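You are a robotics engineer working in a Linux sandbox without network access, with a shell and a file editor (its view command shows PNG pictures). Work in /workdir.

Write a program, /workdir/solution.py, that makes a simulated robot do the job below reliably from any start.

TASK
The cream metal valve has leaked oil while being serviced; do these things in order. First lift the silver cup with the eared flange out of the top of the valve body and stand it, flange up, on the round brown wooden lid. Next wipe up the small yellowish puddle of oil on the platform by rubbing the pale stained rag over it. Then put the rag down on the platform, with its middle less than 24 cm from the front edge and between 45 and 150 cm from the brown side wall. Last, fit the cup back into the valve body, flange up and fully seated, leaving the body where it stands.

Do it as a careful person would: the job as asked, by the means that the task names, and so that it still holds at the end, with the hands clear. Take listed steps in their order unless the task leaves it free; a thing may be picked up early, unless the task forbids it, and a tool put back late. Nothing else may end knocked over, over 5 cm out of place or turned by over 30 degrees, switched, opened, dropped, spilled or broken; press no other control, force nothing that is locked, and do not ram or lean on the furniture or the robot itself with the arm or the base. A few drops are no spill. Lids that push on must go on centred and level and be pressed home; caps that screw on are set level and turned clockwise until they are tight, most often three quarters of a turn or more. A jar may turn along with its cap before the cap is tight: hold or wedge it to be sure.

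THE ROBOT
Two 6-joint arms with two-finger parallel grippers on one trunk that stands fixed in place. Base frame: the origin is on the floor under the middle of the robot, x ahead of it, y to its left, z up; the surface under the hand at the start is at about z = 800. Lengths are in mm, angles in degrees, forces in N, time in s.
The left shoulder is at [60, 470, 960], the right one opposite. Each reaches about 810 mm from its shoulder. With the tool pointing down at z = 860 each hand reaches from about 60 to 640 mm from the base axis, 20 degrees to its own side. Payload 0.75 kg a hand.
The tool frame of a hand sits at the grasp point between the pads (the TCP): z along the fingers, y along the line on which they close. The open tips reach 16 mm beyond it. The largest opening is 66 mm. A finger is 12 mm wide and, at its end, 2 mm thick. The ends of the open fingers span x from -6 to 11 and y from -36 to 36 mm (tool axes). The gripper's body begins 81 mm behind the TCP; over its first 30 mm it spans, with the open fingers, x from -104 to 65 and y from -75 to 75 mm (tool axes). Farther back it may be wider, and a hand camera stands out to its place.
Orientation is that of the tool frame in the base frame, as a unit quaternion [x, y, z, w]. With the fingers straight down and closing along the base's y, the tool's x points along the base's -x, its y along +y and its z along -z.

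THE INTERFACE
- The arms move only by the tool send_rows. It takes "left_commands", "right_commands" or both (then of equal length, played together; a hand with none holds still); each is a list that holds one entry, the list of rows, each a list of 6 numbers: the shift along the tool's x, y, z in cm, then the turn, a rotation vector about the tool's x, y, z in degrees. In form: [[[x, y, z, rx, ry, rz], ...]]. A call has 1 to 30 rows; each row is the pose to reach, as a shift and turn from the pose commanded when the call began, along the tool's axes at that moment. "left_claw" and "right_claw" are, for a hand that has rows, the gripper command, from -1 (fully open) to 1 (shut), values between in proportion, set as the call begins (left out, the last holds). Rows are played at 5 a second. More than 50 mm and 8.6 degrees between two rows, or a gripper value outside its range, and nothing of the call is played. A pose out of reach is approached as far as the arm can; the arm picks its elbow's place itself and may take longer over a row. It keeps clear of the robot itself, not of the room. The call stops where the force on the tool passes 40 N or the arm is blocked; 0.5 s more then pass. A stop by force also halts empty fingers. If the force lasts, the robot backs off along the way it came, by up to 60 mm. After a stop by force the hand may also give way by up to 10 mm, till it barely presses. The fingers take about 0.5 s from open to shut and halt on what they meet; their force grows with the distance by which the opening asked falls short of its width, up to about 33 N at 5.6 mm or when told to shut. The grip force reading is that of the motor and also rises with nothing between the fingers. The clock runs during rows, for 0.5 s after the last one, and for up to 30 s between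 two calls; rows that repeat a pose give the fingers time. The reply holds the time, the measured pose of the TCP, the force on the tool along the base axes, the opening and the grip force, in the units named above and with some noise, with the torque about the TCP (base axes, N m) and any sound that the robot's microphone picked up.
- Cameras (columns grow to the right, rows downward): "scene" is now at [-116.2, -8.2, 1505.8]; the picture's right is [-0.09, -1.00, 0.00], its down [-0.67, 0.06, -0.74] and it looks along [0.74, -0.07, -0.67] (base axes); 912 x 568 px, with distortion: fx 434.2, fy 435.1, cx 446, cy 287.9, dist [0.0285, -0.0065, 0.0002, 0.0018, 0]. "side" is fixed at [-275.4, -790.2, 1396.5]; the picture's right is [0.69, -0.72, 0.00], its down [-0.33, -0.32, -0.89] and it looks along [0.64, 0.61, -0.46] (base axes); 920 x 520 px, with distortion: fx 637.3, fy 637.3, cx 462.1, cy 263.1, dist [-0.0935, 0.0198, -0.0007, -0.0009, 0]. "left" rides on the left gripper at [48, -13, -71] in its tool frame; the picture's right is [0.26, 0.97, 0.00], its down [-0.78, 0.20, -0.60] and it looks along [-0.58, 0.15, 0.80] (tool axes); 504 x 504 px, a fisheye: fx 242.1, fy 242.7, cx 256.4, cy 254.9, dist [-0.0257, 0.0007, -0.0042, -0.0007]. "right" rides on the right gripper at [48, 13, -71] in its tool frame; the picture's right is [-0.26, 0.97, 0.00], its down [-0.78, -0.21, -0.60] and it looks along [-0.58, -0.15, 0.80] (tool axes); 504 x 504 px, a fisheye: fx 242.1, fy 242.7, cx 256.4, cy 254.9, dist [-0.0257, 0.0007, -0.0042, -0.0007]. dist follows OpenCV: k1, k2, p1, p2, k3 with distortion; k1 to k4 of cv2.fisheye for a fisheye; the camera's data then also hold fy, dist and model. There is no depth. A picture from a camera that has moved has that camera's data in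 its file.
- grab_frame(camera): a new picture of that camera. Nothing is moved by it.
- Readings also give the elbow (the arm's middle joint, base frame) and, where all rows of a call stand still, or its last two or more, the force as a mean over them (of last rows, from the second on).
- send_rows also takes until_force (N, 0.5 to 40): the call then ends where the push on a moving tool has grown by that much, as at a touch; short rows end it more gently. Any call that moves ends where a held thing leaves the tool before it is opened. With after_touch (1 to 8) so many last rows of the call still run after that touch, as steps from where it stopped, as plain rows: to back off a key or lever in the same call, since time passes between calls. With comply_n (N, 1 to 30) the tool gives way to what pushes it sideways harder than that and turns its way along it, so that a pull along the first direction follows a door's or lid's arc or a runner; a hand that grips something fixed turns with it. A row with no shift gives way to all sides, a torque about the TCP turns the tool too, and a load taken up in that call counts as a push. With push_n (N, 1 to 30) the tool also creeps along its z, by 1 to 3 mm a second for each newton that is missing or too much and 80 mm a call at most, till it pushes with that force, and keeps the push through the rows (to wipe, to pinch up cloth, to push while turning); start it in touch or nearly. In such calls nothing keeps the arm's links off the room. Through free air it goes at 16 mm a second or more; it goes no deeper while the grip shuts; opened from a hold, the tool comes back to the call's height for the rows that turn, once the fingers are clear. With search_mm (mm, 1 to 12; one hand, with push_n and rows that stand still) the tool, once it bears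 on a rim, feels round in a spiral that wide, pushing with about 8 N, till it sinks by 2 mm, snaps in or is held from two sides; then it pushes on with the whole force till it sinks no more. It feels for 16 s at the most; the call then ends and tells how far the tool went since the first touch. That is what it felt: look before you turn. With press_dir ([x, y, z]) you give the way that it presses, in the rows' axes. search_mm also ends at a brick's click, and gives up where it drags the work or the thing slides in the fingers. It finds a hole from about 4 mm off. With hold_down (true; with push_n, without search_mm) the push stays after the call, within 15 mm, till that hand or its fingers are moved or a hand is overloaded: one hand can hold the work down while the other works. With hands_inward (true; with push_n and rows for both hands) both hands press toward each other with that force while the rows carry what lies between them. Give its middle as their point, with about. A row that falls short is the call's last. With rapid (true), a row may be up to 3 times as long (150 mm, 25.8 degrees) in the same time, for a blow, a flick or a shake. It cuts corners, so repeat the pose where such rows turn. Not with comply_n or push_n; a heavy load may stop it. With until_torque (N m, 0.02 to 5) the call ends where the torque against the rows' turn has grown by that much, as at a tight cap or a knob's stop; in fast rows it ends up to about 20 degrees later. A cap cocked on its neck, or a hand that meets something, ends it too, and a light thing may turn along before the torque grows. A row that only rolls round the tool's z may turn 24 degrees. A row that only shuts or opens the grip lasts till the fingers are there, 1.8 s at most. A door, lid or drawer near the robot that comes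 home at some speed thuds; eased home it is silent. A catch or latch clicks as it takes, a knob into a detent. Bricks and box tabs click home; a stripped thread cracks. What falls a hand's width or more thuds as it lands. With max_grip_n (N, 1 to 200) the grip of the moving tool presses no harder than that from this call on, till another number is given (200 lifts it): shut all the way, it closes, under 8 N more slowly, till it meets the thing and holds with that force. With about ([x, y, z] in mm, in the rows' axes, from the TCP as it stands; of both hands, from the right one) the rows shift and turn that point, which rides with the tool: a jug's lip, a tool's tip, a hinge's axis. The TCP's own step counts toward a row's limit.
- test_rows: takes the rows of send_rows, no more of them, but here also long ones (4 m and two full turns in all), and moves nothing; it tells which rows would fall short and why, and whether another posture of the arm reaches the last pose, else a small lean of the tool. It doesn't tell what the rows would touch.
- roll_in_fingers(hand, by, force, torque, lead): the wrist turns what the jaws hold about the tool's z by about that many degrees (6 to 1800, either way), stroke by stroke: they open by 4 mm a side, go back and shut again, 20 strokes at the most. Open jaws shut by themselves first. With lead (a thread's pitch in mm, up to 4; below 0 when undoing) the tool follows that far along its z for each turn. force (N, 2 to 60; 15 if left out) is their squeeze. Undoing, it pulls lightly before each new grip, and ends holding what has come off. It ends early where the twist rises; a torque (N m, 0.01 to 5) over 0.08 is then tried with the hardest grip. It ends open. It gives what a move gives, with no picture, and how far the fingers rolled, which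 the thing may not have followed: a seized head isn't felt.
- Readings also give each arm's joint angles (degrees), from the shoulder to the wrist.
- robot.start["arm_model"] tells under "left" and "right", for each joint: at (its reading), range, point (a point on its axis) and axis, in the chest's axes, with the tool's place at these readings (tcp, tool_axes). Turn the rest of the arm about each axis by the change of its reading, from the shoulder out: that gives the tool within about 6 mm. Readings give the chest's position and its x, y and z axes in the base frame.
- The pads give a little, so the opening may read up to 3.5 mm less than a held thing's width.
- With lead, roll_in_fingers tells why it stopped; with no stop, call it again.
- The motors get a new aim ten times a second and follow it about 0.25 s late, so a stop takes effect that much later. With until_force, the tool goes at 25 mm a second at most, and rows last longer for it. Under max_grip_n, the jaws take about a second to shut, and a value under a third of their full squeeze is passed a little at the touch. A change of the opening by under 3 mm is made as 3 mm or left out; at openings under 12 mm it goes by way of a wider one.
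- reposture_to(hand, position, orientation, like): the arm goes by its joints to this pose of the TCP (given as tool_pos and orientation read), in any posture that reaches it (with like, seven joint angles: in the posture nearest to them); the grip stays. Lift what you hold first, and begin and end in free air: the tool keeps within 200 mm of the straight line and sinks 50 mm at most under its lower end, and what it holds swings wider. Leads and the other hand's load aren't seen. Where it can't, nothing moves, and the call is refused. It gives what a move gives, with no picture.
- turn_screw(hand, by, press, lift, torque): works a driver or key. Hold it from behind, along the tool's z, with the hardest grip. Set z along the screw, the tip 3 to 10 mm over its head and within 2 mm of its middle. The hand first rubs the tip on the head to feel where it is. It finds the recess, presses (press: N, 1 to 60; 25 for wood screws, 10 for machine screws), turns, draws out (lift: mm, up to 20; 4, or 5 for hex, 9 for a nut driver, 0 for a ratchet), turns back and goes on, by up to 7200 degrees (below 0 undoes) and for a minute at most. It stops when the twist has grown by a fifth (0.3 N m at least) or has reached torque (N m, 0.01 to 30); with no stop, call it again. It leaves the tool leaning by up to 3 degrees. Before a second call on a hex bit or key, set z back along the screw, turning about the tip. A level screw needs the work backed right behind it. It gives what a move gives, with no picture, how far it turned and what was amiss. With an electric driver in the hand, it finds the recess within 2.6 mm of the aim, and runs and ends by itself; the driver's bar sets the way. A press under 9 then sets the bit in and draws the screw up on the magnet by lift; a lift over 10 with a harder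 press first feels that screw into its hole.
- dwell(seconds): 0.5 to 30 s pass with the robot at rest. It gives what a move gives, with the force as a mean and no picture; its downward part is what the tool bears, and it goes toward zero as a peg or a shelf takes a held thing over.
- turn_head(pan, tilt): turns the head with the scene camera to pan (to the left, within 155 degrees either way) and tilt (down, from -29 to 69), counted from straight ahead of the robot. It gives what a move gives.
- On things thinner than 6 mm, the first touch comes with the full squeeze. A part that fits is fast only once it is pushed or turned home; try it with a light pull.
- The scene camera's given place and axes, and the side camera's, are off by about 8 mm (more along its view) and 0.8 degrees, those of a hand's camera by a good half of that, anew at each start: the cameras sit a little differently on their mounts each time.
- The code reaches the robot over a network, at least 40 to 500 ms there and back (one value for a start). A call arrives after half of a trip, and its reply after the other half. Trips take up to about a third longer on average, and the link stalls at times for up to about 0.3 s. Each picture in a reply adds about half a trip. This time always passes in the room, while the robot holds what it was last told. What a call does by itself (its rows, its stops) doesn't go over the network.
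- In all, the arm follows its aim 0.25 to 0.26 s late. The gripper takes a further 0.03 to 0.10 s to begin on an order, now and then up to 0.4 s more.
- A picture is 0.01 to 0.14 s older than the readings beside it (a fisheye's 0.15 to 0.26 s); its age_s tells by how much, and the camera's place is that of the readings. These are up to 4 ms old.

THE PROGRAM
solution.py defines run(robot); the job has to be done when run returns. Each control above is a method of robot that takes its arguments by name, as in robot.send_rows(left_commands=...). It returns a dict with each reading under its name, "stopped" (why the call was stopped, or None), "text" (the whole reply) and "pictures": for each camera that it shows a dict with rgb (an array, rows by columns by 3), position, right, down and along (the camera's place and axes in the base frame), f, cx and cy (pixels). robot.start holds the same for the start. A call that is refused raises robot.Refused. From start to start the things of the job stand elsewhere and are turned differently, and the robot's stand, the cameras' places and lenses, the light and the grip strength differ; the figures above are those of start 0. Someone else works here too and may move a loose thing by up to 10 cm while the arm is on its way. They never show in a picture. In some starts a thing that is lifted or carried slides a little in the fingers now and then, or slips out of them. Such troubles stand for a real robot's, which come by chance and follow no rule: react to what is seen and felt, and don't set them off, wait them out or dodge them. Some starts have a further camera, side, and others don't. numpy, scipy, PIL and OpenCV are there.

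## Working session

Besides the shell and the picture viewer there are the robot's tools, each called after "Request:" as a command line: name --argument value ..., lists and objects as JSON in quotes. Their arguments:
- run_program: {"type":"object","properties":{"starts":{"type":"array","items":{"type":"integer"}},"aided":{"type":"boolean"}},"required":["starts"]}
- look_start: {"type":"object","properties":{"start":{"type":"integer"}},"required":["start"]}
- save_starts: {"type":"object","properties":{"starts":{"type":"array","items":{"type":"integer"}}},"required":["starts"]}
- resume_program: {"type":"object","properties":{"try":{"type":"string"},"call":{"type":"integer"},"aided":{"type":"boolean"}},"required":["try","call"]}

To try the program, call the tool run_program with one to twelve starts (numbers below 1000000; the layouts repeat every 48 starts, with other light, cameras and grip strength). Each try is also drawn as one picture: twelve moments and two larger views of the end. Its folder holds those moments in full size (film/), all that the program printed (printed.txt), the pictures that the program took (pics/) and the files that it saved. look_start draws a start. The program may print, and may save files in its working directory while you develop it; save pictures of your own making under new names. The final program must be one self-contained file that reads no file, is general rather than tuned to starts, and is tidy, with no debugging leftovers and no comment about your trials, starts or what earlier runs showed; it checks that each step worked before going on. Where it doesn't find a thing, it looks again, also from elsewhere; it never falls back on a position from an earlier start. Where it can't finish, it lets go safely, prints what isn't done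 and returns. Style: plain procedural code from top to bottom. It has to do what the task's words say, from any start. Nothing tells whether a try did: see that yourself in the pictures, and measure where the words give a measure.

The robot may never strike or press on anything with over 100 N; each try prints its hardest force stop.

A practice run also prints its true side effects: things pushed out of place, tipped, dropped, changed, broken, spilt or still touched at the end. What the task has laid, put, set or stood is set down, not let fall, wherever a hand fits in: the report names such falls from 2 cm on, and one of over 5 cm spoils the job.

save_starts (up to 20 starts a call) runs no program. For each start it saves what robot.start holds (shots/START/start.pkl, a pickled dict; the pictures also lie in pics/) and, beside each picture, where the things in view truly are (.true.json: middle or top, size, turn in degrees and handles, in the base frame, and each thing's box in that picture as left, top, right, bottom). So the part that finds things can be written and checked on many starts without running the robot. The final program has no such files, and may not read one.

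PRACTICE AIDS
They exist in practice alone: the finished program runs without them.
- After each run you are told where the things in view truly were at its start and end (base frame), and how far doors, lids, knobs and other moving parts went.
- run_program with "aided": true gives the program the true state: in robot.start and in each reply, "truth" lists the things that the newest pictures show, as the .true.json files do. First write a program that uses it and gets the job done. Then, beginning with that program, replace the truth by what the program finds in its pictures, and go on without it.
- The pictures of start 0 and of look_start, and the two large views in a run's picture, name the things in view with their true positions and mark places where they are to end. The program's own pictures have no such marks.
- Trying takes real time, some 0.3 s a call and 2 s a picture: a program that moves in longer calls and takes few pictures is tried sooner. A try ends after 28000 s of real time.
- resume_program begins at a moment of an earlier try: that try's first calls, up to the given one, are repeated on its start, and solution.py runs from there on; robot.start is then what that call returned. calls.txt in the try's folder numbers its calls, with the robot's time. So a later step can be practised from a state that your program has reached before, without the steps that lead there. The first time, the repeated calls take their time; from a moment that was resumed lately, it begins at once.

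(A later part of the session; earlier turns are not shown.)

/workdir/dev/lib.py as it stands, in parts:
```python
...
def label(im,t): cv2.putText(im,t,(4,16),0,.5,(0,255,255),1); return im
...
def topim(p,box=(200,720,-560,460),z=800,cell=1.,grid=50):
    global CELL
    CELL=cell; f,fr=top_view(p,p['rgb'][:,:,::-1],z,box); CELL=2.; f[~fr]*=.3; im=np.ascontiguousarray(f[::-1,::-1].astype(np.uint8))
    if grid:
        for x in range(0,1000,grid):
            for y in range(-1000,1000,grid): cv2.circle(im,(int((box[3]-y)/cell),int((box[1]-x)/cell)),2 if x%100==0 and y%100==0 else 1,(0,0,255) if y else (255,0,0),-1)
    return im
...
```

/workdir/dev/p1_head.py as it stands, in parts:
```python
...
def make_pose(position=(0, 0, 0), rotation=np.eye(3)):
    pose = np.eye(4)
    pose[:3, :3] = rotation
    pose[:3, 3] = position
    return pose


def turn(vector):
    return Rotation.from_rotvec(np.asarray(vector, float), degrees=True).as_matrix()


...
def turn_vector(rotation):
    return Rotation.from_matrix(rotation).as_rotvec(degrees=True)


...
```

```bash
cd /workdir/dev; cat mont.py; cat > endv.py <<'EOF'
import sys,os
from lib import *
def pic(f):
    j=json.load(open(f[:-4]+'.json')); rgb=cv2.imread(f)[:,:,::-1]
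    p={"fy":j["f"],"dist":np.zeros(5),"model":"radial",**j,"rgb":rgb}
    p['pose']=make_pose(j['position'],turn(turn_vector(np.column_stack([j['right'],j['down'],j['along']]))))
    p['free']=np.ones(rgb.shape[:2],np.uint8); p['free'][[0,-1],:]=0; p['free'][:,[0,-1]]=0
    return p
if __name__=='__main__':
    rows=[]
    for r in sys.argv[2:]:
        sc=sorted(glob.glob(f'/workdir/runs/{r}/pics/*_scene.png')); ri=sorted(glob.glob(f'/workdir/runs/{r}/pics/*_right.png'))
        box=(230,660,-400,400)
        ims=[label(topim(pic(f),box,cell=1.6,grid=0),r[4:]+' '+os.path.basename(f)[:-4]) for f in (sc[-2],sc[-1],ri[-1])]
        rows.append(np.hstack(ims))
    cv2.imwrite(sys.argv[1],np.vstack(rows))
EOF
python3 endv.py /tmp/a.png 030_start96 030_start97 030_start98 030_start99 && python3 endv.py /tmp/b.png 030_start100 030_start101 030_start102 030_start103 && python3 endv.py /tmp/c.png 030_start105 030_start107 030_start108 030_start113
```

```text
import cv2,numpy as np,sys
def mont(ims,cols,out):
    h=max(i.shape[0] for i in ims);w=max(i.shape[1] for i in ims)
    rows=(len(ims)+cols-1)//cols
    M=np.zeros((rows*h,cols*w,3),np.uint8)
    for k,i in enumerate(ims):
        if i.ndim==2: i=cv2.cvtColor(i,cv2.COLOR_GRAY2BGR)
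        M[k//cols*h:k//cols*h+i.shape[0],k%cols*w:k%cols*w+i.shape[1]]=i
    cv2.imwrite(out,M)
def scat(x,y,c=None,w=270,h=190):
    im=np.full((h,w,3),255,np.uint8); x=np.array(x);y=np.array(y)
    X=lambda v:int(10+(v-x.min())/(np.ptp(x)+1e-9)*(w-20)); Y=lambda v:int(h-15-(v-y.min())/(np.ptp(y)+1e-9)*(h-30))
    cv2.line(im,(X(0),0),(X(0),h),(200,)*3); cv2.line(im,(0,Y(0)),(w,Y(0)),(200,)*3)
    c=np.zeros(len(x)) if c is None else (c-np.min(c))/np.ptp(c)
    for a,b,k in zip(x,y,c): cv2.circle(im,(X(a),Y(b)),2,(int(255*(1-k)),0,int(255*k)),-1)
    cv2.putText(im,'x %.2f..%.2f y %.2f..%.2f'%(x.min(),x.max(),y.min(),y.max()),(3,11),0,.4,(0,0,0)); cv2.rectangle(im,(0,0),(w,h),(0,0,0))
    return im
```

View /tmp/a.png

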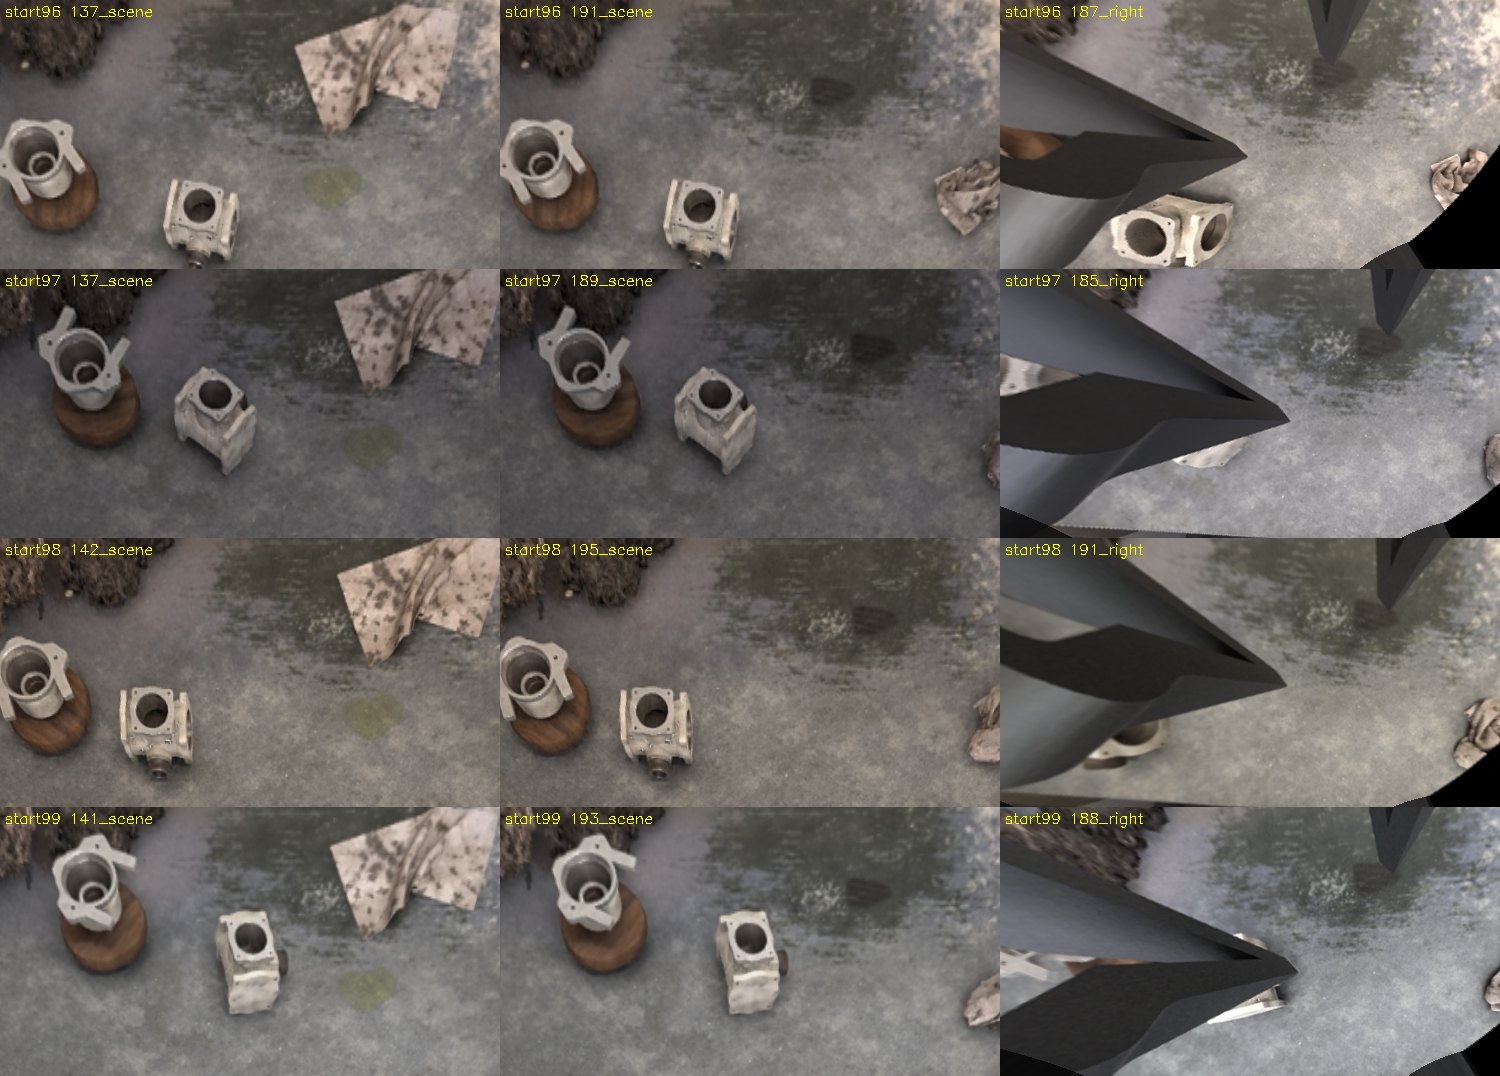

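View /tmp/b.png

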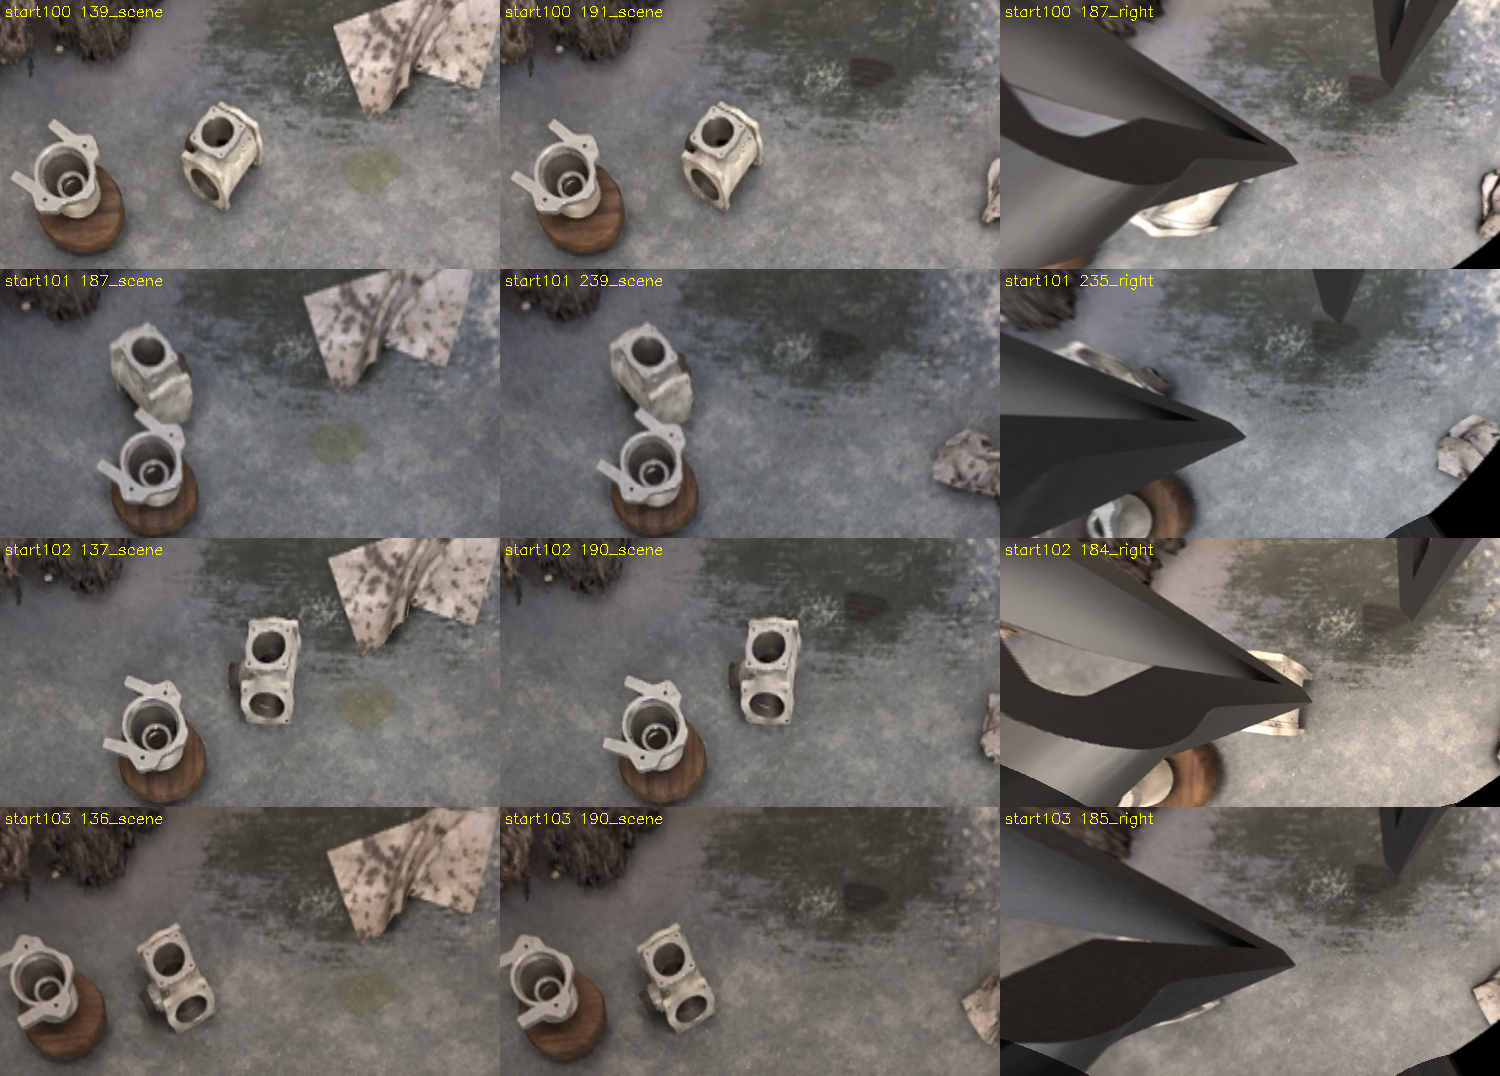

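View /tmp/c.png

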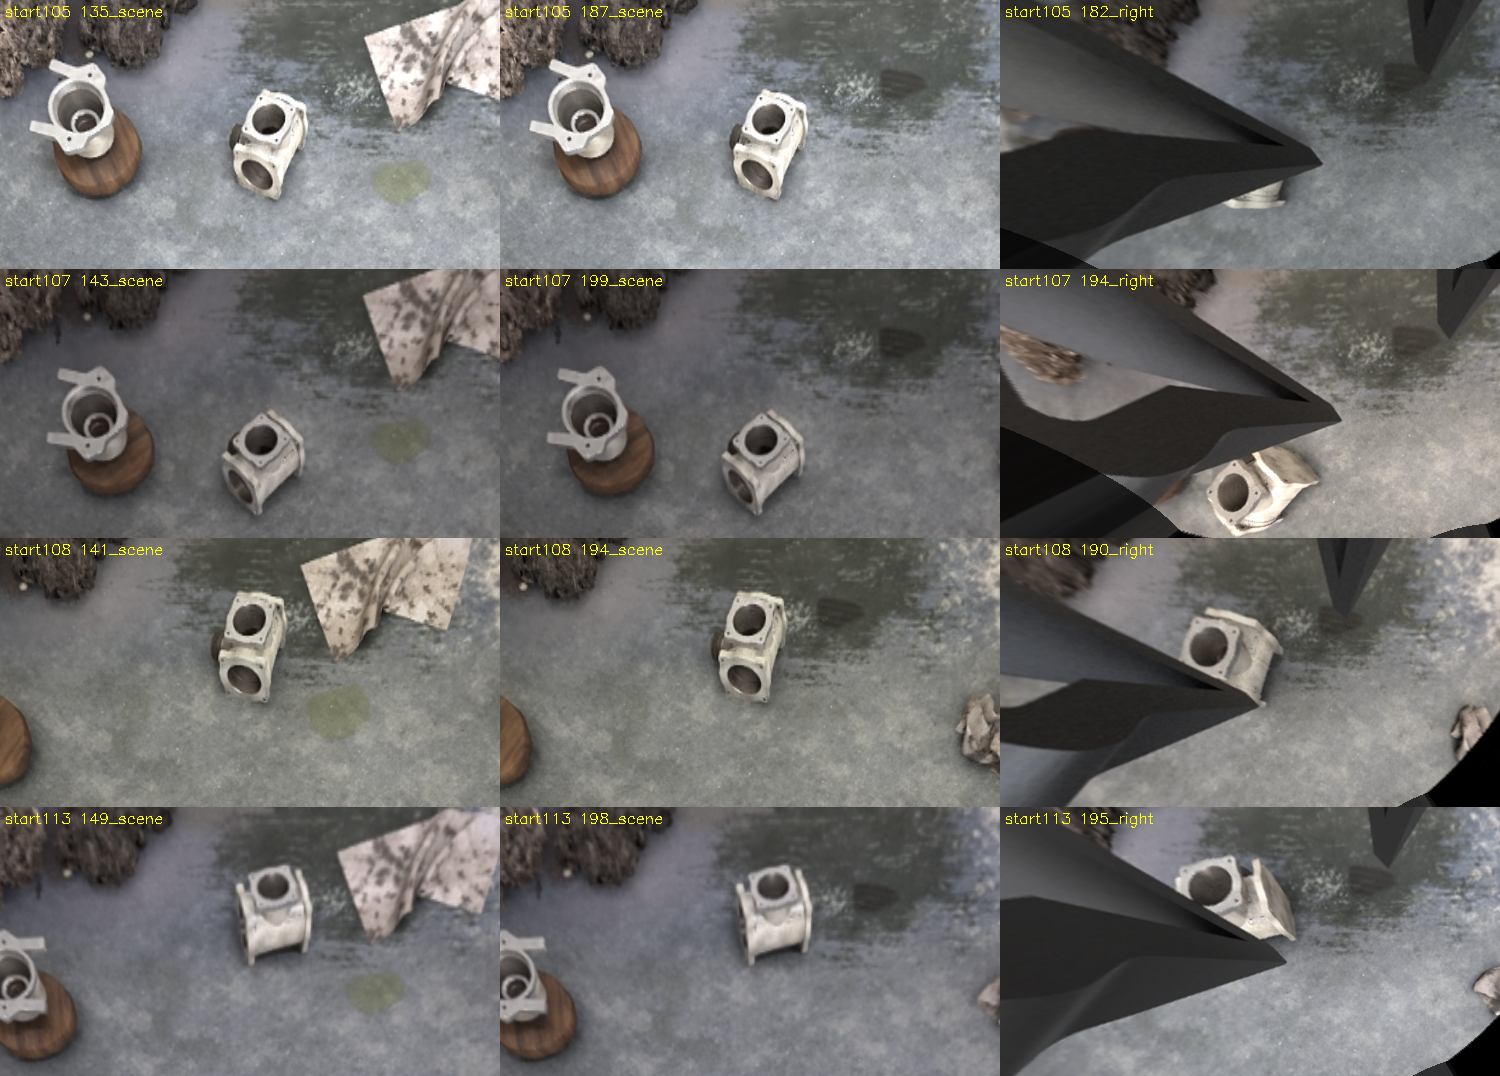

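Request:
run_program --starts '[36,37,38,39,40,41,42,43,44,45,46,47]' --aided false

```text
start 36: the program ran to its end; ended at 596 s after 313 calls; force stops 0; side effects: none; picture: runs/031_start36/film.png
truly, at the start (base frame, mm): flanged cup middle [376.0, 8.0, 905.0], turned 78.0 degrees; wooden lid middle [346.0, 366.0, 819.0], turned -117.0 degrees; wiping rag middle [579.0, -228.0, 806.0], its own corners [[458.0, -143.0, 801.0], [508.0, -322.0, 801.0], [663.0, -364.0, 801.0], [610.0, -90.0, 801.0]], 78% lying open; platform front strip top [340.0, -100.0, 800.0], turned -90.0 degrees; valve body seat top [368.0, 9.0, 877.0], turned 90.0 degrees; valve body middle [376.0, 8.0, 841.0], turned 90.0 degrees; oily cotton waste middle [639.0, 273.0, 819.0]; flake of brake lining middle [548.0, 396.0, 801.0], turned -82.0 degrees
truly, at the end (base frame, mm): flanged cup middle [380.0, 5.0, 905.0], turned 79.0 degrees; wooden lid middle [346.0, 366.0, 819.0], turned -117.0 degrees; wiping rag middle [331.0, -391.0, 812.0], its own corners [[281.0, -414.0, 801.0], [363.0, -425.0, 800.0], [357.0, -353.0, 802.0], [344.0, -395.0, 803.0]], 22% lying open; platform front strip top [340.0, -100.0, 800.0], turned -90.0 degrees; valve body seat top [373.0, 4.0, 877.0], turned 91.0 degrees; degreaser spray trigger middle [527.0, -716.0, 1025.0], turned to -0.0 degrees (shut 0.0, open 20.0); wire brush middle [515.0, -550.0, 820.0], turned -86.0 degrees; flake of brake lining middle [548.0, 396.0, 801.0], turned -82.0 degrees; degreaser spray middle [540.0, -750.0, 935.0], turned -70.0 degrees; pale cotton waste middle [616.0, 474.0, 825.0]; nut middle [614.0, -565.0, 818.0], turned -50.0 degrees
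truly, parts that move: degreaser spray trigger turns from 0 (shut) to 20 (open) degrees: -0 at the start, -0 to -0 on the way, -0 at the end
The cup has slid in the fingers.
All done.

start 37: the program ran to its end; ended at 404 s after 208 calls; force stops 0; side effects: none; picture: runs/031_start37/film.png
truly, at the start (base frame, mm): flanged cup middle [449.0, 19.0, 905.0], turned -23.0 degrees; wooden lid middle [356.0, 246.0, 819.0], turned 86.0 degrees; wiping rag middle [579.0, -278.0, 806.0], its own corners [[458.0, -194.0, 801.0], [508.0, -372.0, 801.0], [663.0, -414.0, 801.0], [610.0, -140.0, 801.0]], 78% lying open; platform front strip top [340.0, -150.0, 800.0], turned -90.0 degrees; valve body seat top [451.0, 26.0, 877.0], turned -11.0 degrees; valve body middle [449.0, 19.0, 841.0], turned -11.0 degrees; plaster chip middle [576.0, 299.0, 802.0], turned -60.0 degrees
truly, at the end (base frame, mm): flanged cup middle [450.0, 20.0, 905.0], turned -23.0 degrees; wooden lid middle [356.0, 246.0, 819.0], turned 86.0 degrees; wiping rag middle [342.0, -428.0, 812.0], its own corners [[290.0, -500.0, 801.0], [392.0, -450.0, 801.0], [381.0, -380.0, 800.0], [345.0, -422.0, 805.0]], 30% lying open; platform front strip top [340.0, -150.0, 800.0], turned -90.0 degrees; valve body seat top [451.0, 26.0, 877.0], turned -11.0 degrees; wire brush middle [515.0, -600.0, 820.0], turned -86.0 degrees; flake of brake lining middle [548.0, 345.0, 801.0], turned -82.0 degrees; pale cotton waste middle [616.0, 424.0, 825.0]; plaster chip middle [576.0, 299.0, 802.0], turned -60.0 degrees; nut middle [614.0, -615.0, 818.0], turned -50.0 degrees
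truly, parts that move: degreaser spray trigger turns from 0 (shut) to 20 (open) degrees: -0 at the start, -0 to -0 on the way, -0 at the end
All done.

start 38: the program ran to its end; ended at 499 s after 243 calls; force stops 0; side effects: none; picture: runs/031_start38/film.png
truly, at the start (base frame, mm): flanged cup middle [384.0, -43.0, 905.0], turned 130.0 degrees; wooden lid middle [306.0, 251.0, 819.0], turned 20.0 degrees; wiping rag middle [579.0, -278.0, 806.0], its own corners [[458.0, -194.0, 801.0], [508.0, -372.0, 801.0], [663.0, -414.0, 801.0], [610.0, -140.0, 801.0]], 78% lying open; platform front strip top [340.0, -150.0, 800.0], turned -90.0 degrees; valve body seat top [379.0, -49.0, 877.0], turned 142.0 degrees; valve body middle [385.0, -44.0, 841.0], turned 142.0 degrees
truly, at the end (base frame, mm): flanged cup middle [387.0, -45.0, 905.0], turned 130.0 degrees; wooden lid middle [306.0, 251.0, 819.0], turned 20.0 degrees; wiping rag middle [353.0, -441.0, 814.0], its own corners [[354.0, -529.0, 801.0], [365.0, -454.0, 801.0], [387.0, -400.0, 805.0], [365.0, -452.0, 800.0]], 18% lying open; platform front strip top [340.0, -150.0, 800.0], turned -90.0 degrees; valve body seat top [382.0, -49.0, 877.0], turned 142.0 degrees; degreaser spray trigger middle [527.0, -766.0, 1025.0], turned to -0.0 degrees (shut 0.0, open 20.0); wire brush middle [515.0, -600.0, 820.0], turned -86.0 degrees; flake of brake lining middle [548.0, 345.0, 801.0], turned -82.0 degrees; pale cotton waste middle [616.0, 424.0, 825.0]; nut middle [614.0, -615.0, 818.0], turned -50.0 degrees
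truly, parts that move: degreaser spray trigger turns from 0 (shut) to 20 (open) degrees: -0 at the start, -0 to -0 on the way, -0 at the end
All done.

start 39: the program ran to its end; ended at 416 s after 205 calls; force stops 0; side effects: none; picture: runs/031_start39/film.png
truly, at the start (base frame, mm): flanged cup middle [435.0, 90.0, 905.0], turned -95.0 degrees; wooden lid middle [337.0, 409.0, 819.0], turned 2.0 degrees; wiping rag middle [579.0, -178.0, 806.0], its own corners [[458.0, -94.0, 801.0], [508.0, -272.0, 801.0], [663.0, -314.0, 801.0], [610.0, -40.0, 801.0]], 78% lying open; platform front strip top [340.0, -50.0, 800.0], turned -90.0 degrees; valve body seat top [443.0, 91.0, 877.0], turned -83.0 degrees; valve body middle [435.0, 91.0, 841.0], turned -83.0 degrees; oily cotton waste middle [639.0, 323.0, 819.0]
truly, at the end (base frame, mm): flanged cup middle [436.0, 90.0, 905.0], turned -94.0 degrees; wooden lid middle [337.0, 409.0, 819.0], turned 2.0 degrees; wiping rag middle [351.0, -329.0, 811.0], its own corners [[288.0, -337.0, 802.0], [358.0, -392.0, 801.0], [386.0, -253.0, 802.0], [340.0, -335.0, 805.0]], 22% lying open; platform front strip top [340.0, -50.0, 800.0], turned -90.0 degrees; valve body seat top [443.0, 91.0, 877.0], turned -83.0 degrees; degreaser spray trigger middle [527.0, -666.0, 1025.0], turned to -0.0 degrees (shut 0.0, open 20.0); wire brush middle [515.0, -500.0, 820.0], turned -86.0 degrees; flake of brake lining middle [548.0, 445.0, 801.0], turned -82.0 degrees; degreaser spray middle [540.0, -700.0, 935.0], turned -70.0 degrees; plaster chip middle [576.0, 399.0, 802.0], turned -60.0 degrees; pale cotton waste middle [616.0, 524.0, 825.0]; nut middle [614.0, -515.0, 818.0], turned -50.0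 degrees
truly, parts that move: degreaser spray trigger turns from 0 (shut) to 20 (open) degrees: -0 at the start, -0 to -0 on the way, -0 at the end
All done.

start 40: the program ran to its end; ended at 514 s after 274 calls; force stops 0; side effects: none; picture: runs/031_start40/film.png
truly, at the start (base frame, mm): flanged cup middle [384.0, -1.0, 905.0], turned -38.0 degrees; wooden lid middle [283.0, 219.0, 819.0], turned 98.0 degrees; wiping rag middle [579.0, -278.0, 806.0], its own corners [[458.0, -194.0, 801.0], [508.0, -372.0, 801.0], [663.0, -414.0, 801.0], [610.0, -140.0, 801.0]], 78% lying open; platform front strip top [340.0, -150.0, 800.0], turned -90.0 degrees; valve body seat top [388.0, 6.0, 877.0], turned -26.0 degrees; valve body middle [383.0, -1.0, 841.0], turned -26.0 degrees
truly, at the end (base frame, mm): flanged cup middle [385.0, -2.0, 905.0], turned -37.0 degrees; wooden lid middle [283.0, 219.0, 819.0], turned 98.0 degrees; wiping rag middle [339.0, -420.0, 813.0], its own corners [[363.0, -487.0, 801.0], [339.0, -447.0, 806.0], [392.0, -385.0, 801.0], [338.0, -430.0, 800.0]], 20% lying open; platform front strip top [340.0, -150.0, 800.0], turned -90.0 degrees; valve body seat top [388.0, 5.0, 877.0], turned -25.0 degrees; degreaser spray trigger middle [527.0, -766.0, 1025.0], turned to -0.0 degrees (shut 0.0, open 20.0); wire brush middle [515.0, -600.0, 820.0], turned -86.0 degrees; flake of brake lining middle [548.0, 345.0, 801.0], turned -82.0 degrees; pale cotton waste middle [616.0, 424.0, 825.0]; nut middle [614.0, -615.0, 818.0], turned -50.0 degrees
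truly, parts that move: degreaser spray trigger turns from 0 (shut) to 20 (open) degrees: -0 at the start, -0 to -0 on the way, -0 at the end
All done.

start 41: the program ran to its end; ended at 396 s after 211 calls; force stops 0; side effects: none; picture: runs/031_start41/film.png
truly, at the start (base frame, mm): flanged cup middle [373.0, 57.0, 905.0], turned 168.0 degrees; wooden lid middle [370.0, 232.0, 819.0], turned -141.0 degrees; wiping rag middle [579.0, -278.0, 806.0], its own corners [[458.0, -194.0, 801.0], [508.0, -372.0, 801.0], [663.0, -414.0, 801.0], [610.0, -140.0, 801.0]], 78% lying open; platform front strip top [340.0, -150.0, 800.0], turned -90.0 degrees; valve body seat top [372.0, 49.0, 877.0], turned 180.0 degrees; valve body middle [373.0, 57.0, 841.0], turned 180.0 degrees; flake of brake lining middle [548.0, 345.0, 801.0], turned -82.0 degrees
truly, at the end (base frame, mm): flanged cup middle [373.0, 55.0, 905.0], turned 168.0 degrees; wooden lid middle [370.0, 232.0, 819.0], turned -141.0 degrees; wiping rag middle [323.0, -443.0, 812.0], its own corners [[280.0, -511.0, 801.0], [353.0, -446.0, 814.0], [361.0, -409.0, 800.0], [319.0, -428.0, 800.0]], 20% lying open; platform front strip top [340.0, -150.0, 800.0], turned -90.0 degrees; valve body seat top [372.0, 49.0, 877.0], turned 180.0 degrees; wire brush middle [515.0, -600.0, 820.0], turned -86.0 degrees; flake of brake lining middle [548.0, 345.0, 801.0], turned -82.0 degrees; pale cotton waste middle [616.0, 424.0, 825.0]; plaster chip middle [576.0, 299.0, 802.0], turned -60.0 degrees; nut middle [614.0, -615.0, 818.0], turned -50.0 degrees; degreaser spray middle [540.0, -800.0, 935.0], turned -70.0 degrees
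truly, parts that move: degreaser spray trigger turns from 0 (shut) to 20 (open) degrees: -0 at the start, -0 to -0 on the way, -0 at the end
All done.

start 42: the program ran to its end; ended at 547 s after 294 calls; force stops 0; side effects: none; picture: runs/031_start42/film.png
truly, at the start (base frame, mm): flanged cup middle [449.0, -79.0, 905.0], turned 8.0 degrees; wooden lid middle [339.0, 215.0, 819.0], turned -145.0 degrees; wiping rag middle [579.0, -278.0, 806.0], its own corners [[458.0, -194.0, 801.0], [508.0, -372.0, 801.0], [663.0, -414.0, 801.0], [610.0, -140.0, 801.0]], 78% lying open; platform front strip top [340.0, -150.0, 800.0], turned -90.0 degrees; valve body seat top [447.0, -71.0, 877.0], turned 20.0 degrees; valve body middle [449.0, -79.0, 841.0], turned 20.0 degrees; wire brush middle [515.0, -600.0, 820.0], turned -86.0 degrees; nut middle [614.0, -615.0, 818.0], turned -50.0 degrees; degreaser spray trigger middle [527.0, -766.0, 1025.0], turned to -0.0 degrees (shut 0.0, open 20.0); steel parts dish middle [640.0, -630.0, 821.0], turned -90.0 degrees; nut middle [666.0, -615.0, 818.0], turned -70.0 degrees; brown cotton waste middle [758.0, -486.0, 812.0]
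truly, at the end (base frame, mm): flanged cup middle [451.0, -80.0, 905.0], turned 8.0 degrees; wooden lid middle [339.0, 215.0, 819.0], turned -145.0 degrees; wiping rag middle [357.0, -447.0, 812.0], its own corners [[310.0, -518.0, 801.0], [376.0, -469.0, 801.0], [380.0, -390.0, 802.0], [344.0, -439.0, 800.0]], 22% lying open; platform front strip top [340.0, -150.0, 800.0], turned -90.0 degrees; valve body seat top [448.0, -73.0, 877.0], turned 19.0 degrees; degreaser spray trigger middle [527.0, -766.0, 1025.0], turned to -0.0 degrees (shut 0.0, open 20.0); flake of brake lining middle [548.0, 345.0, 801.0], turned -82.0 degrees; wire brush middle [515.0, -600.0, 820.0], turned -86.0 degrees; pale cotton waste middle [616.0, 424.0, 825.0]; plaster chip middle [576.0, 299.0, 802.0], turned -60.0 degrees
truly, parts that move: degreaser spray trigger turns from 0 (shut) to 20 (open) degrees: -0 at the start, -0 to -0 on the way, -0 at the end
All done.

start 43: the program ran to its end; ended at 589 s after 310 calls; force stops 0; side effects: none; picture: runs/031_start43/film.png
truly, at the start (base frame, mm): flanged cup middle [469.0, -35.0, 905.0], turned 92.0 degrees; wooden lid middle [371.0, 223.0, 819.0], turned -142.0 degrees; wiping rag middle [579.0, -278.0, 806.0], its own corners [[458.0, -194.0, 801.0], [508.0, -372.0, 801.0], [663.0, -414.0, 801.0], [610.0, -140.0, 801.0]], 78% lying open; platform front strip top [340.0, -150.0, 800.0], turned -90.0 degrees; valve body seat top [462.0, -36.0, 877.0], turned 103.0 degrees; valve body middle [469.0, -35.0, 841.0], turned 103.0 degrees
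truly, at the end (base frame, mm): flanged cup middle [469.0, -36.0, 905.0], turned 92.0 degrees; wooden lid middle [371.0, 223.0, 819.0], turned -142.0 degrees; wiping rag middle [348.0, -429.0, 812.0], its own corners [[275.0, -411.0, 801.0], [368.0, -474.0, 802.0], [409.0, -397.0, 808.0], [355.0, -436.0, 802.0]], 25% lying open; platform front strip top [340.0, -150.0, 800.0], turned -90.0 degrees; valve body seat top [462.0, -36.0, 877.0], turned 103.0 degrees; degreaser spray trigger middle [527.0, -766.0, 1025.0], turned to -0.0 degrees (shut 0.0, open 20.0); wire brush middle [515.0, -600.0, 820.0], turned -86.0 degrees; flake of brake lining middle [548.0, 345.0, 801.0], turned -82.0 degrees; pale cotton waste middle [616.0, 424.0, 825.0]; plaster chip middle [576.0, 299.0, 802.0], turned -60.0 degrees; nut middle [614.0, -615.0, 818.0], turned -50.0 degrees
truly, parts that move: degreaser spray trigger turns from 0 (shut) to 20 (open) degrees: -0 at the start, -0 to -0 on the way, -0 at the end
All done.

start 44: the program ran to its end; ended at 454 s after 210 calls; force stops 0; side effects: none; picture: runs/031_start44/film.png
truly, at the start (base frame, mm): flanged cup middle [406.0, 34.0, 905.0], turned -168.0 degrees; wooden lid middle [362.0, 344.0, 819.0], turned -27.0 degrees; wiping rag middle [579.0, -228.0, 806.0], its own corners [[458.0, -143.0, 801.0], [508.0, -322.0, 801.0], [663.0, -364.0, 801.0], [610.0, -90.0, 801.0]], 78% lying open; platform front strip top [340.0, -100.0, 800.0], turned -90.0 degrees; valve body seat top [409.0, 27.0, 877.0], turned -156.0 degrees; valve body middle [407.0, 34.0, 841.0], turned -156.0 degrees
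truly, at the end (base frame, mm): flanged cup middle [408.0, 33.0, 905.0], turned -168.0 degrees; wooden lid middle [362.0, 344.0, 819.0], turned -27.0 degrees; wiping rag middle [332.0, -387.0, 812.0], its own corners [[285.0, -375.0, 804.0], [361.0, -425.0, 800.0], [384.0, -350.0, 808.0], [332.0, -384.0, 801.0]], 26% lying open; platform front strip top [340.0, -100.0, 800.0], turned -90.0 degrees; valve body seat top [409.0, 27.0, 877.0], turned -156.0 degrees; degreaser spray trigger middle [527.0, -716.0, 1025.0], turned to -0.0 degrees (shut 0.0, open 20.0); wire brush middle [515.0, -550.0, 820.0], turned -86.0 degrees; flake of brake lining middle [548.0, 396.0, 801.0], turned -82.0 degrees; degreaser spray middle [540.0, -750.0, 935.0], turned -70.0 degrees; pale cotton waste middle [616.0, 474.0, 825.0]; nut middle [614.0, -565.0, 818.0], turned -50.0 degrees
truly, parts that move: degreaser spray trigger turns from 0 (shut) to 20 (open) degrees: -0 at the start, -0 to -0 on the way, -0 at the end
All done.

start 45: the program ran to its end; ended at 478 s after 209 calls; force stops 0; side effects: none; picture: runs/031_start45/film.png
truly, at the start (base frame, mm): flanged cup middle [332.0, -75.0, 905.0], turned -24.0 degrees; wooden lid middle [400.0, 200.0, 819.0], turned 118.0 degrees; wiping rag middle [579.0, -328.0, 806.0], its own corners [[458.0, -243.0, 801.0], [508.0, -422.0, 801.0], [663.0, -464.0, 801.0], [610.0, -190.0, 801.0]], 78% lying open; platform front strip top [340.0, -200.0, 800.0], turned -90.0 degrees; valve body seat top [334.0, -68.0, 877.0], turned -12.0 degrees; valve body middle [331.0, -75.0, 841.0], turned -12.0 degrees
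truly, at the end (base frame, mm): flanged cup middle [331.0, -76.0, 905.0], turned -17.0 degrees; wooden lid middle [400.0, 200.0, 819.0], turned 118.0 degrees; wiping rag middle [362.0, -485.0, 811.0], its own corners [[377.0, -529.0, 802.0], [397.0, -486.0, 801.0], [393.0, -464.0, 806.0], [365.0, -488.0, 801.0]], 24% lying open; platform front strip top [340.0, -200.0, 800.0], turned -90.0 degrees; valve body seat top [333.0, -70.0, 877.0], turned -15.0 degrees; wire brush middle [515.0, -650.0, 820.0], turned -86.0 degrees; degreaser spray trigger middle [527.0, -816.0, 1025.0], turned to -0.0 degrees (shut 0.0, open 20.0); flake of brake lining middle [548.0, 296.0, 801.0], turned -82.0 degrees; pale cotton waste middle [616.0, 374.0, 825.0]
truly, parts that move: degreaser spray trigger turns from 0 (shut) to 20 (open) degrees: -0 at the start, -0 to -0 on the way, -0 at the end
All done.

start 46: the program ran to its end; ended at 387 s after 200 calls; force stops 0; side effects: none; picture: runs/031_start46/film.png
truly, at the start (base frame, mm): flanged cup middle [386.0, 64.0, 905.0], turned -82.0 degrees; wooden lid middle [356.0, 239.0, 819.0], turned 109.0 degrees; wiping rag middle [579.0, -278.0, 806.0], its own corners [[458.0, -194.0, 801.0], [508.0, -372.0, 801.0], [663.0, -414.0, 801.0], [610.0, -140.0, 801.0]], 78% lying open; platform front strip top [340.0, -150.0, 800.0], turned -90.0 degrees; valve body seat top [394.0, 67.0, 877.0], turned -70.0 degrees; valve body middle [386.0, 65.0, 841.0], turned -70.0 degrees
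truly, at the end (base frame, mm): flanged cup middle [387.0, 65.0, 905.0], turned -82.0 degrees; wooden lid middle [356.0, 239.0, 819.0], turned 109.0 degrees; wiping rag middle [333.0, -428.0, 812.0], its own corners [[266.0, -442.0, 801.0], [329.0, -446.0, 804.0], [382.0, -371.0, 802.0], [330.0, -437.0, 800.0]], 21% lying open; platform front strip top [340.0, -150.0, 800.0], turned -90.0 degrees; valve body seat top [393.0, 66.0, 877.0], turned -71.0 degrees; degreaser spray trigger middle [527.0, -766.0, 1025.0], turned to -0.0 degrees (shut 0.0, open 20.0); wire brush middle [515.0, -600.0, 820.0], turned -86.0 degrees; flake of brake lining middle [548.0, 345.0, 801.0], turned -82.0 degrees; pale cotton waste middle [616.0, 424.0, 825.0]; plaster chip middle [576.0, 299.0, 802.0], turned -60.0 degrees; nut middle [614.0, -615.0, 818.0], turned -50.0 degrees; degreaser spray middle [540.0, -800.0, 935.0], turned -70.0 degrees
truly, parts that move: degreaser spray trigger turns from 0 (shut) to 20 (open) degrees: -0 at the start, -0 to -0 on the way, -0 at the end
All done.

start 47: the program ran to its end; ended at 411 s after 212 calls; force stops 0; side effects: none; picture: runs/031_start47/film.png
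truly, at the start (base frame, mm): flanged cup middle [415.0, 179.0, 905.0], turned 67.0 degrees; wooden lid middle [383.0, 353.0, 819.0], turned 96.0 degrees; wiping rag middle [579.0, -178.0, 806.0], its own corners [[458.0, -94.0, 801.0], [508.0, -272.0, 801.0], [663.0, -314.0, 801.0], [610.0, -40.0, 801.0]], 78% lying open; platform front strip top [340.0, -50.0, 800.0], turned -90.0 degrees; valve body seat top [408.0, 181.0, 877.0], turned 79.0 degrees; valve body middle [415.0, 179.0, 841.0], turned 79.0 degrees
truly, at the end (base frame, mm): flanged cup middle [414.0, 180.0, 905.0], turned 68.0 degrees; wooden lid middle [383.0, 353.0, 819.0], turned 96.0 degrees; wiping rag middle [378.0, -338.0, 811.0], its own corners [[369.0, -413.0, 801.0], [406.0, -351.0, 805.0], [410.0, -281.0, 807.0], [368.0, -344.0, 801.0]], 24% lying open; platform front strip top [340.0, -50.0, 800.0], turned -90.0 degrees; valve body seat top [408.0, 181.0, 877.0], turned 79.0 degrees; degreaser spray trigger middle [527.0, -666.0, 1025.0], turned to -0.0 degrees (shut 0.0, open 20.0); wire brush middle [515.0, -500.0, 820.0], turned -86.0 degrees; valve body middle [415.0, 179.0, 841.0], turned 79.0 degrees; flake of brake lining middle [548.0, 445.0, 801.0], turned -82.0 degrees; degreaser spray middle [540.0, -700.0, 935.0], turned -70.0 degrees; plaster chip middle [576.0, 399.0, 802.0], turned -60.0 degrees; pale cotton waste middle [616.0, 524.0, 825.0]; nut middle [614.0, -515.0, 818.0], turned -50.0 degrees; lid middle [670.0, -675.0, 953.0], turned 110.0 degrees; oily cotton waste middle [639.0, 323.0, 819.0]
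truly, parts that move: degreaser spray trigger turns from 0 (shut) to 20 (open) degrees: -0 at the start, -0 to -0 on the way, -0 at the end
All done.
```

```bash
cd /workdir/dev; sed -i 's/box=(230,660,-400,400)/box=(215,650,-520,540)/; s/cell=1.6/cell=2.0/' endv.py
python3 endv.py /tmp/a.png 031_start36 031_start37 031_start38 031_start39 031_start40 031_start41 && python3 endv.py /tmp/b.png 031_start42 031_start43 031_start44 031_start45 031_start46 031_start47 030_start108
```

```text
(no output)
```

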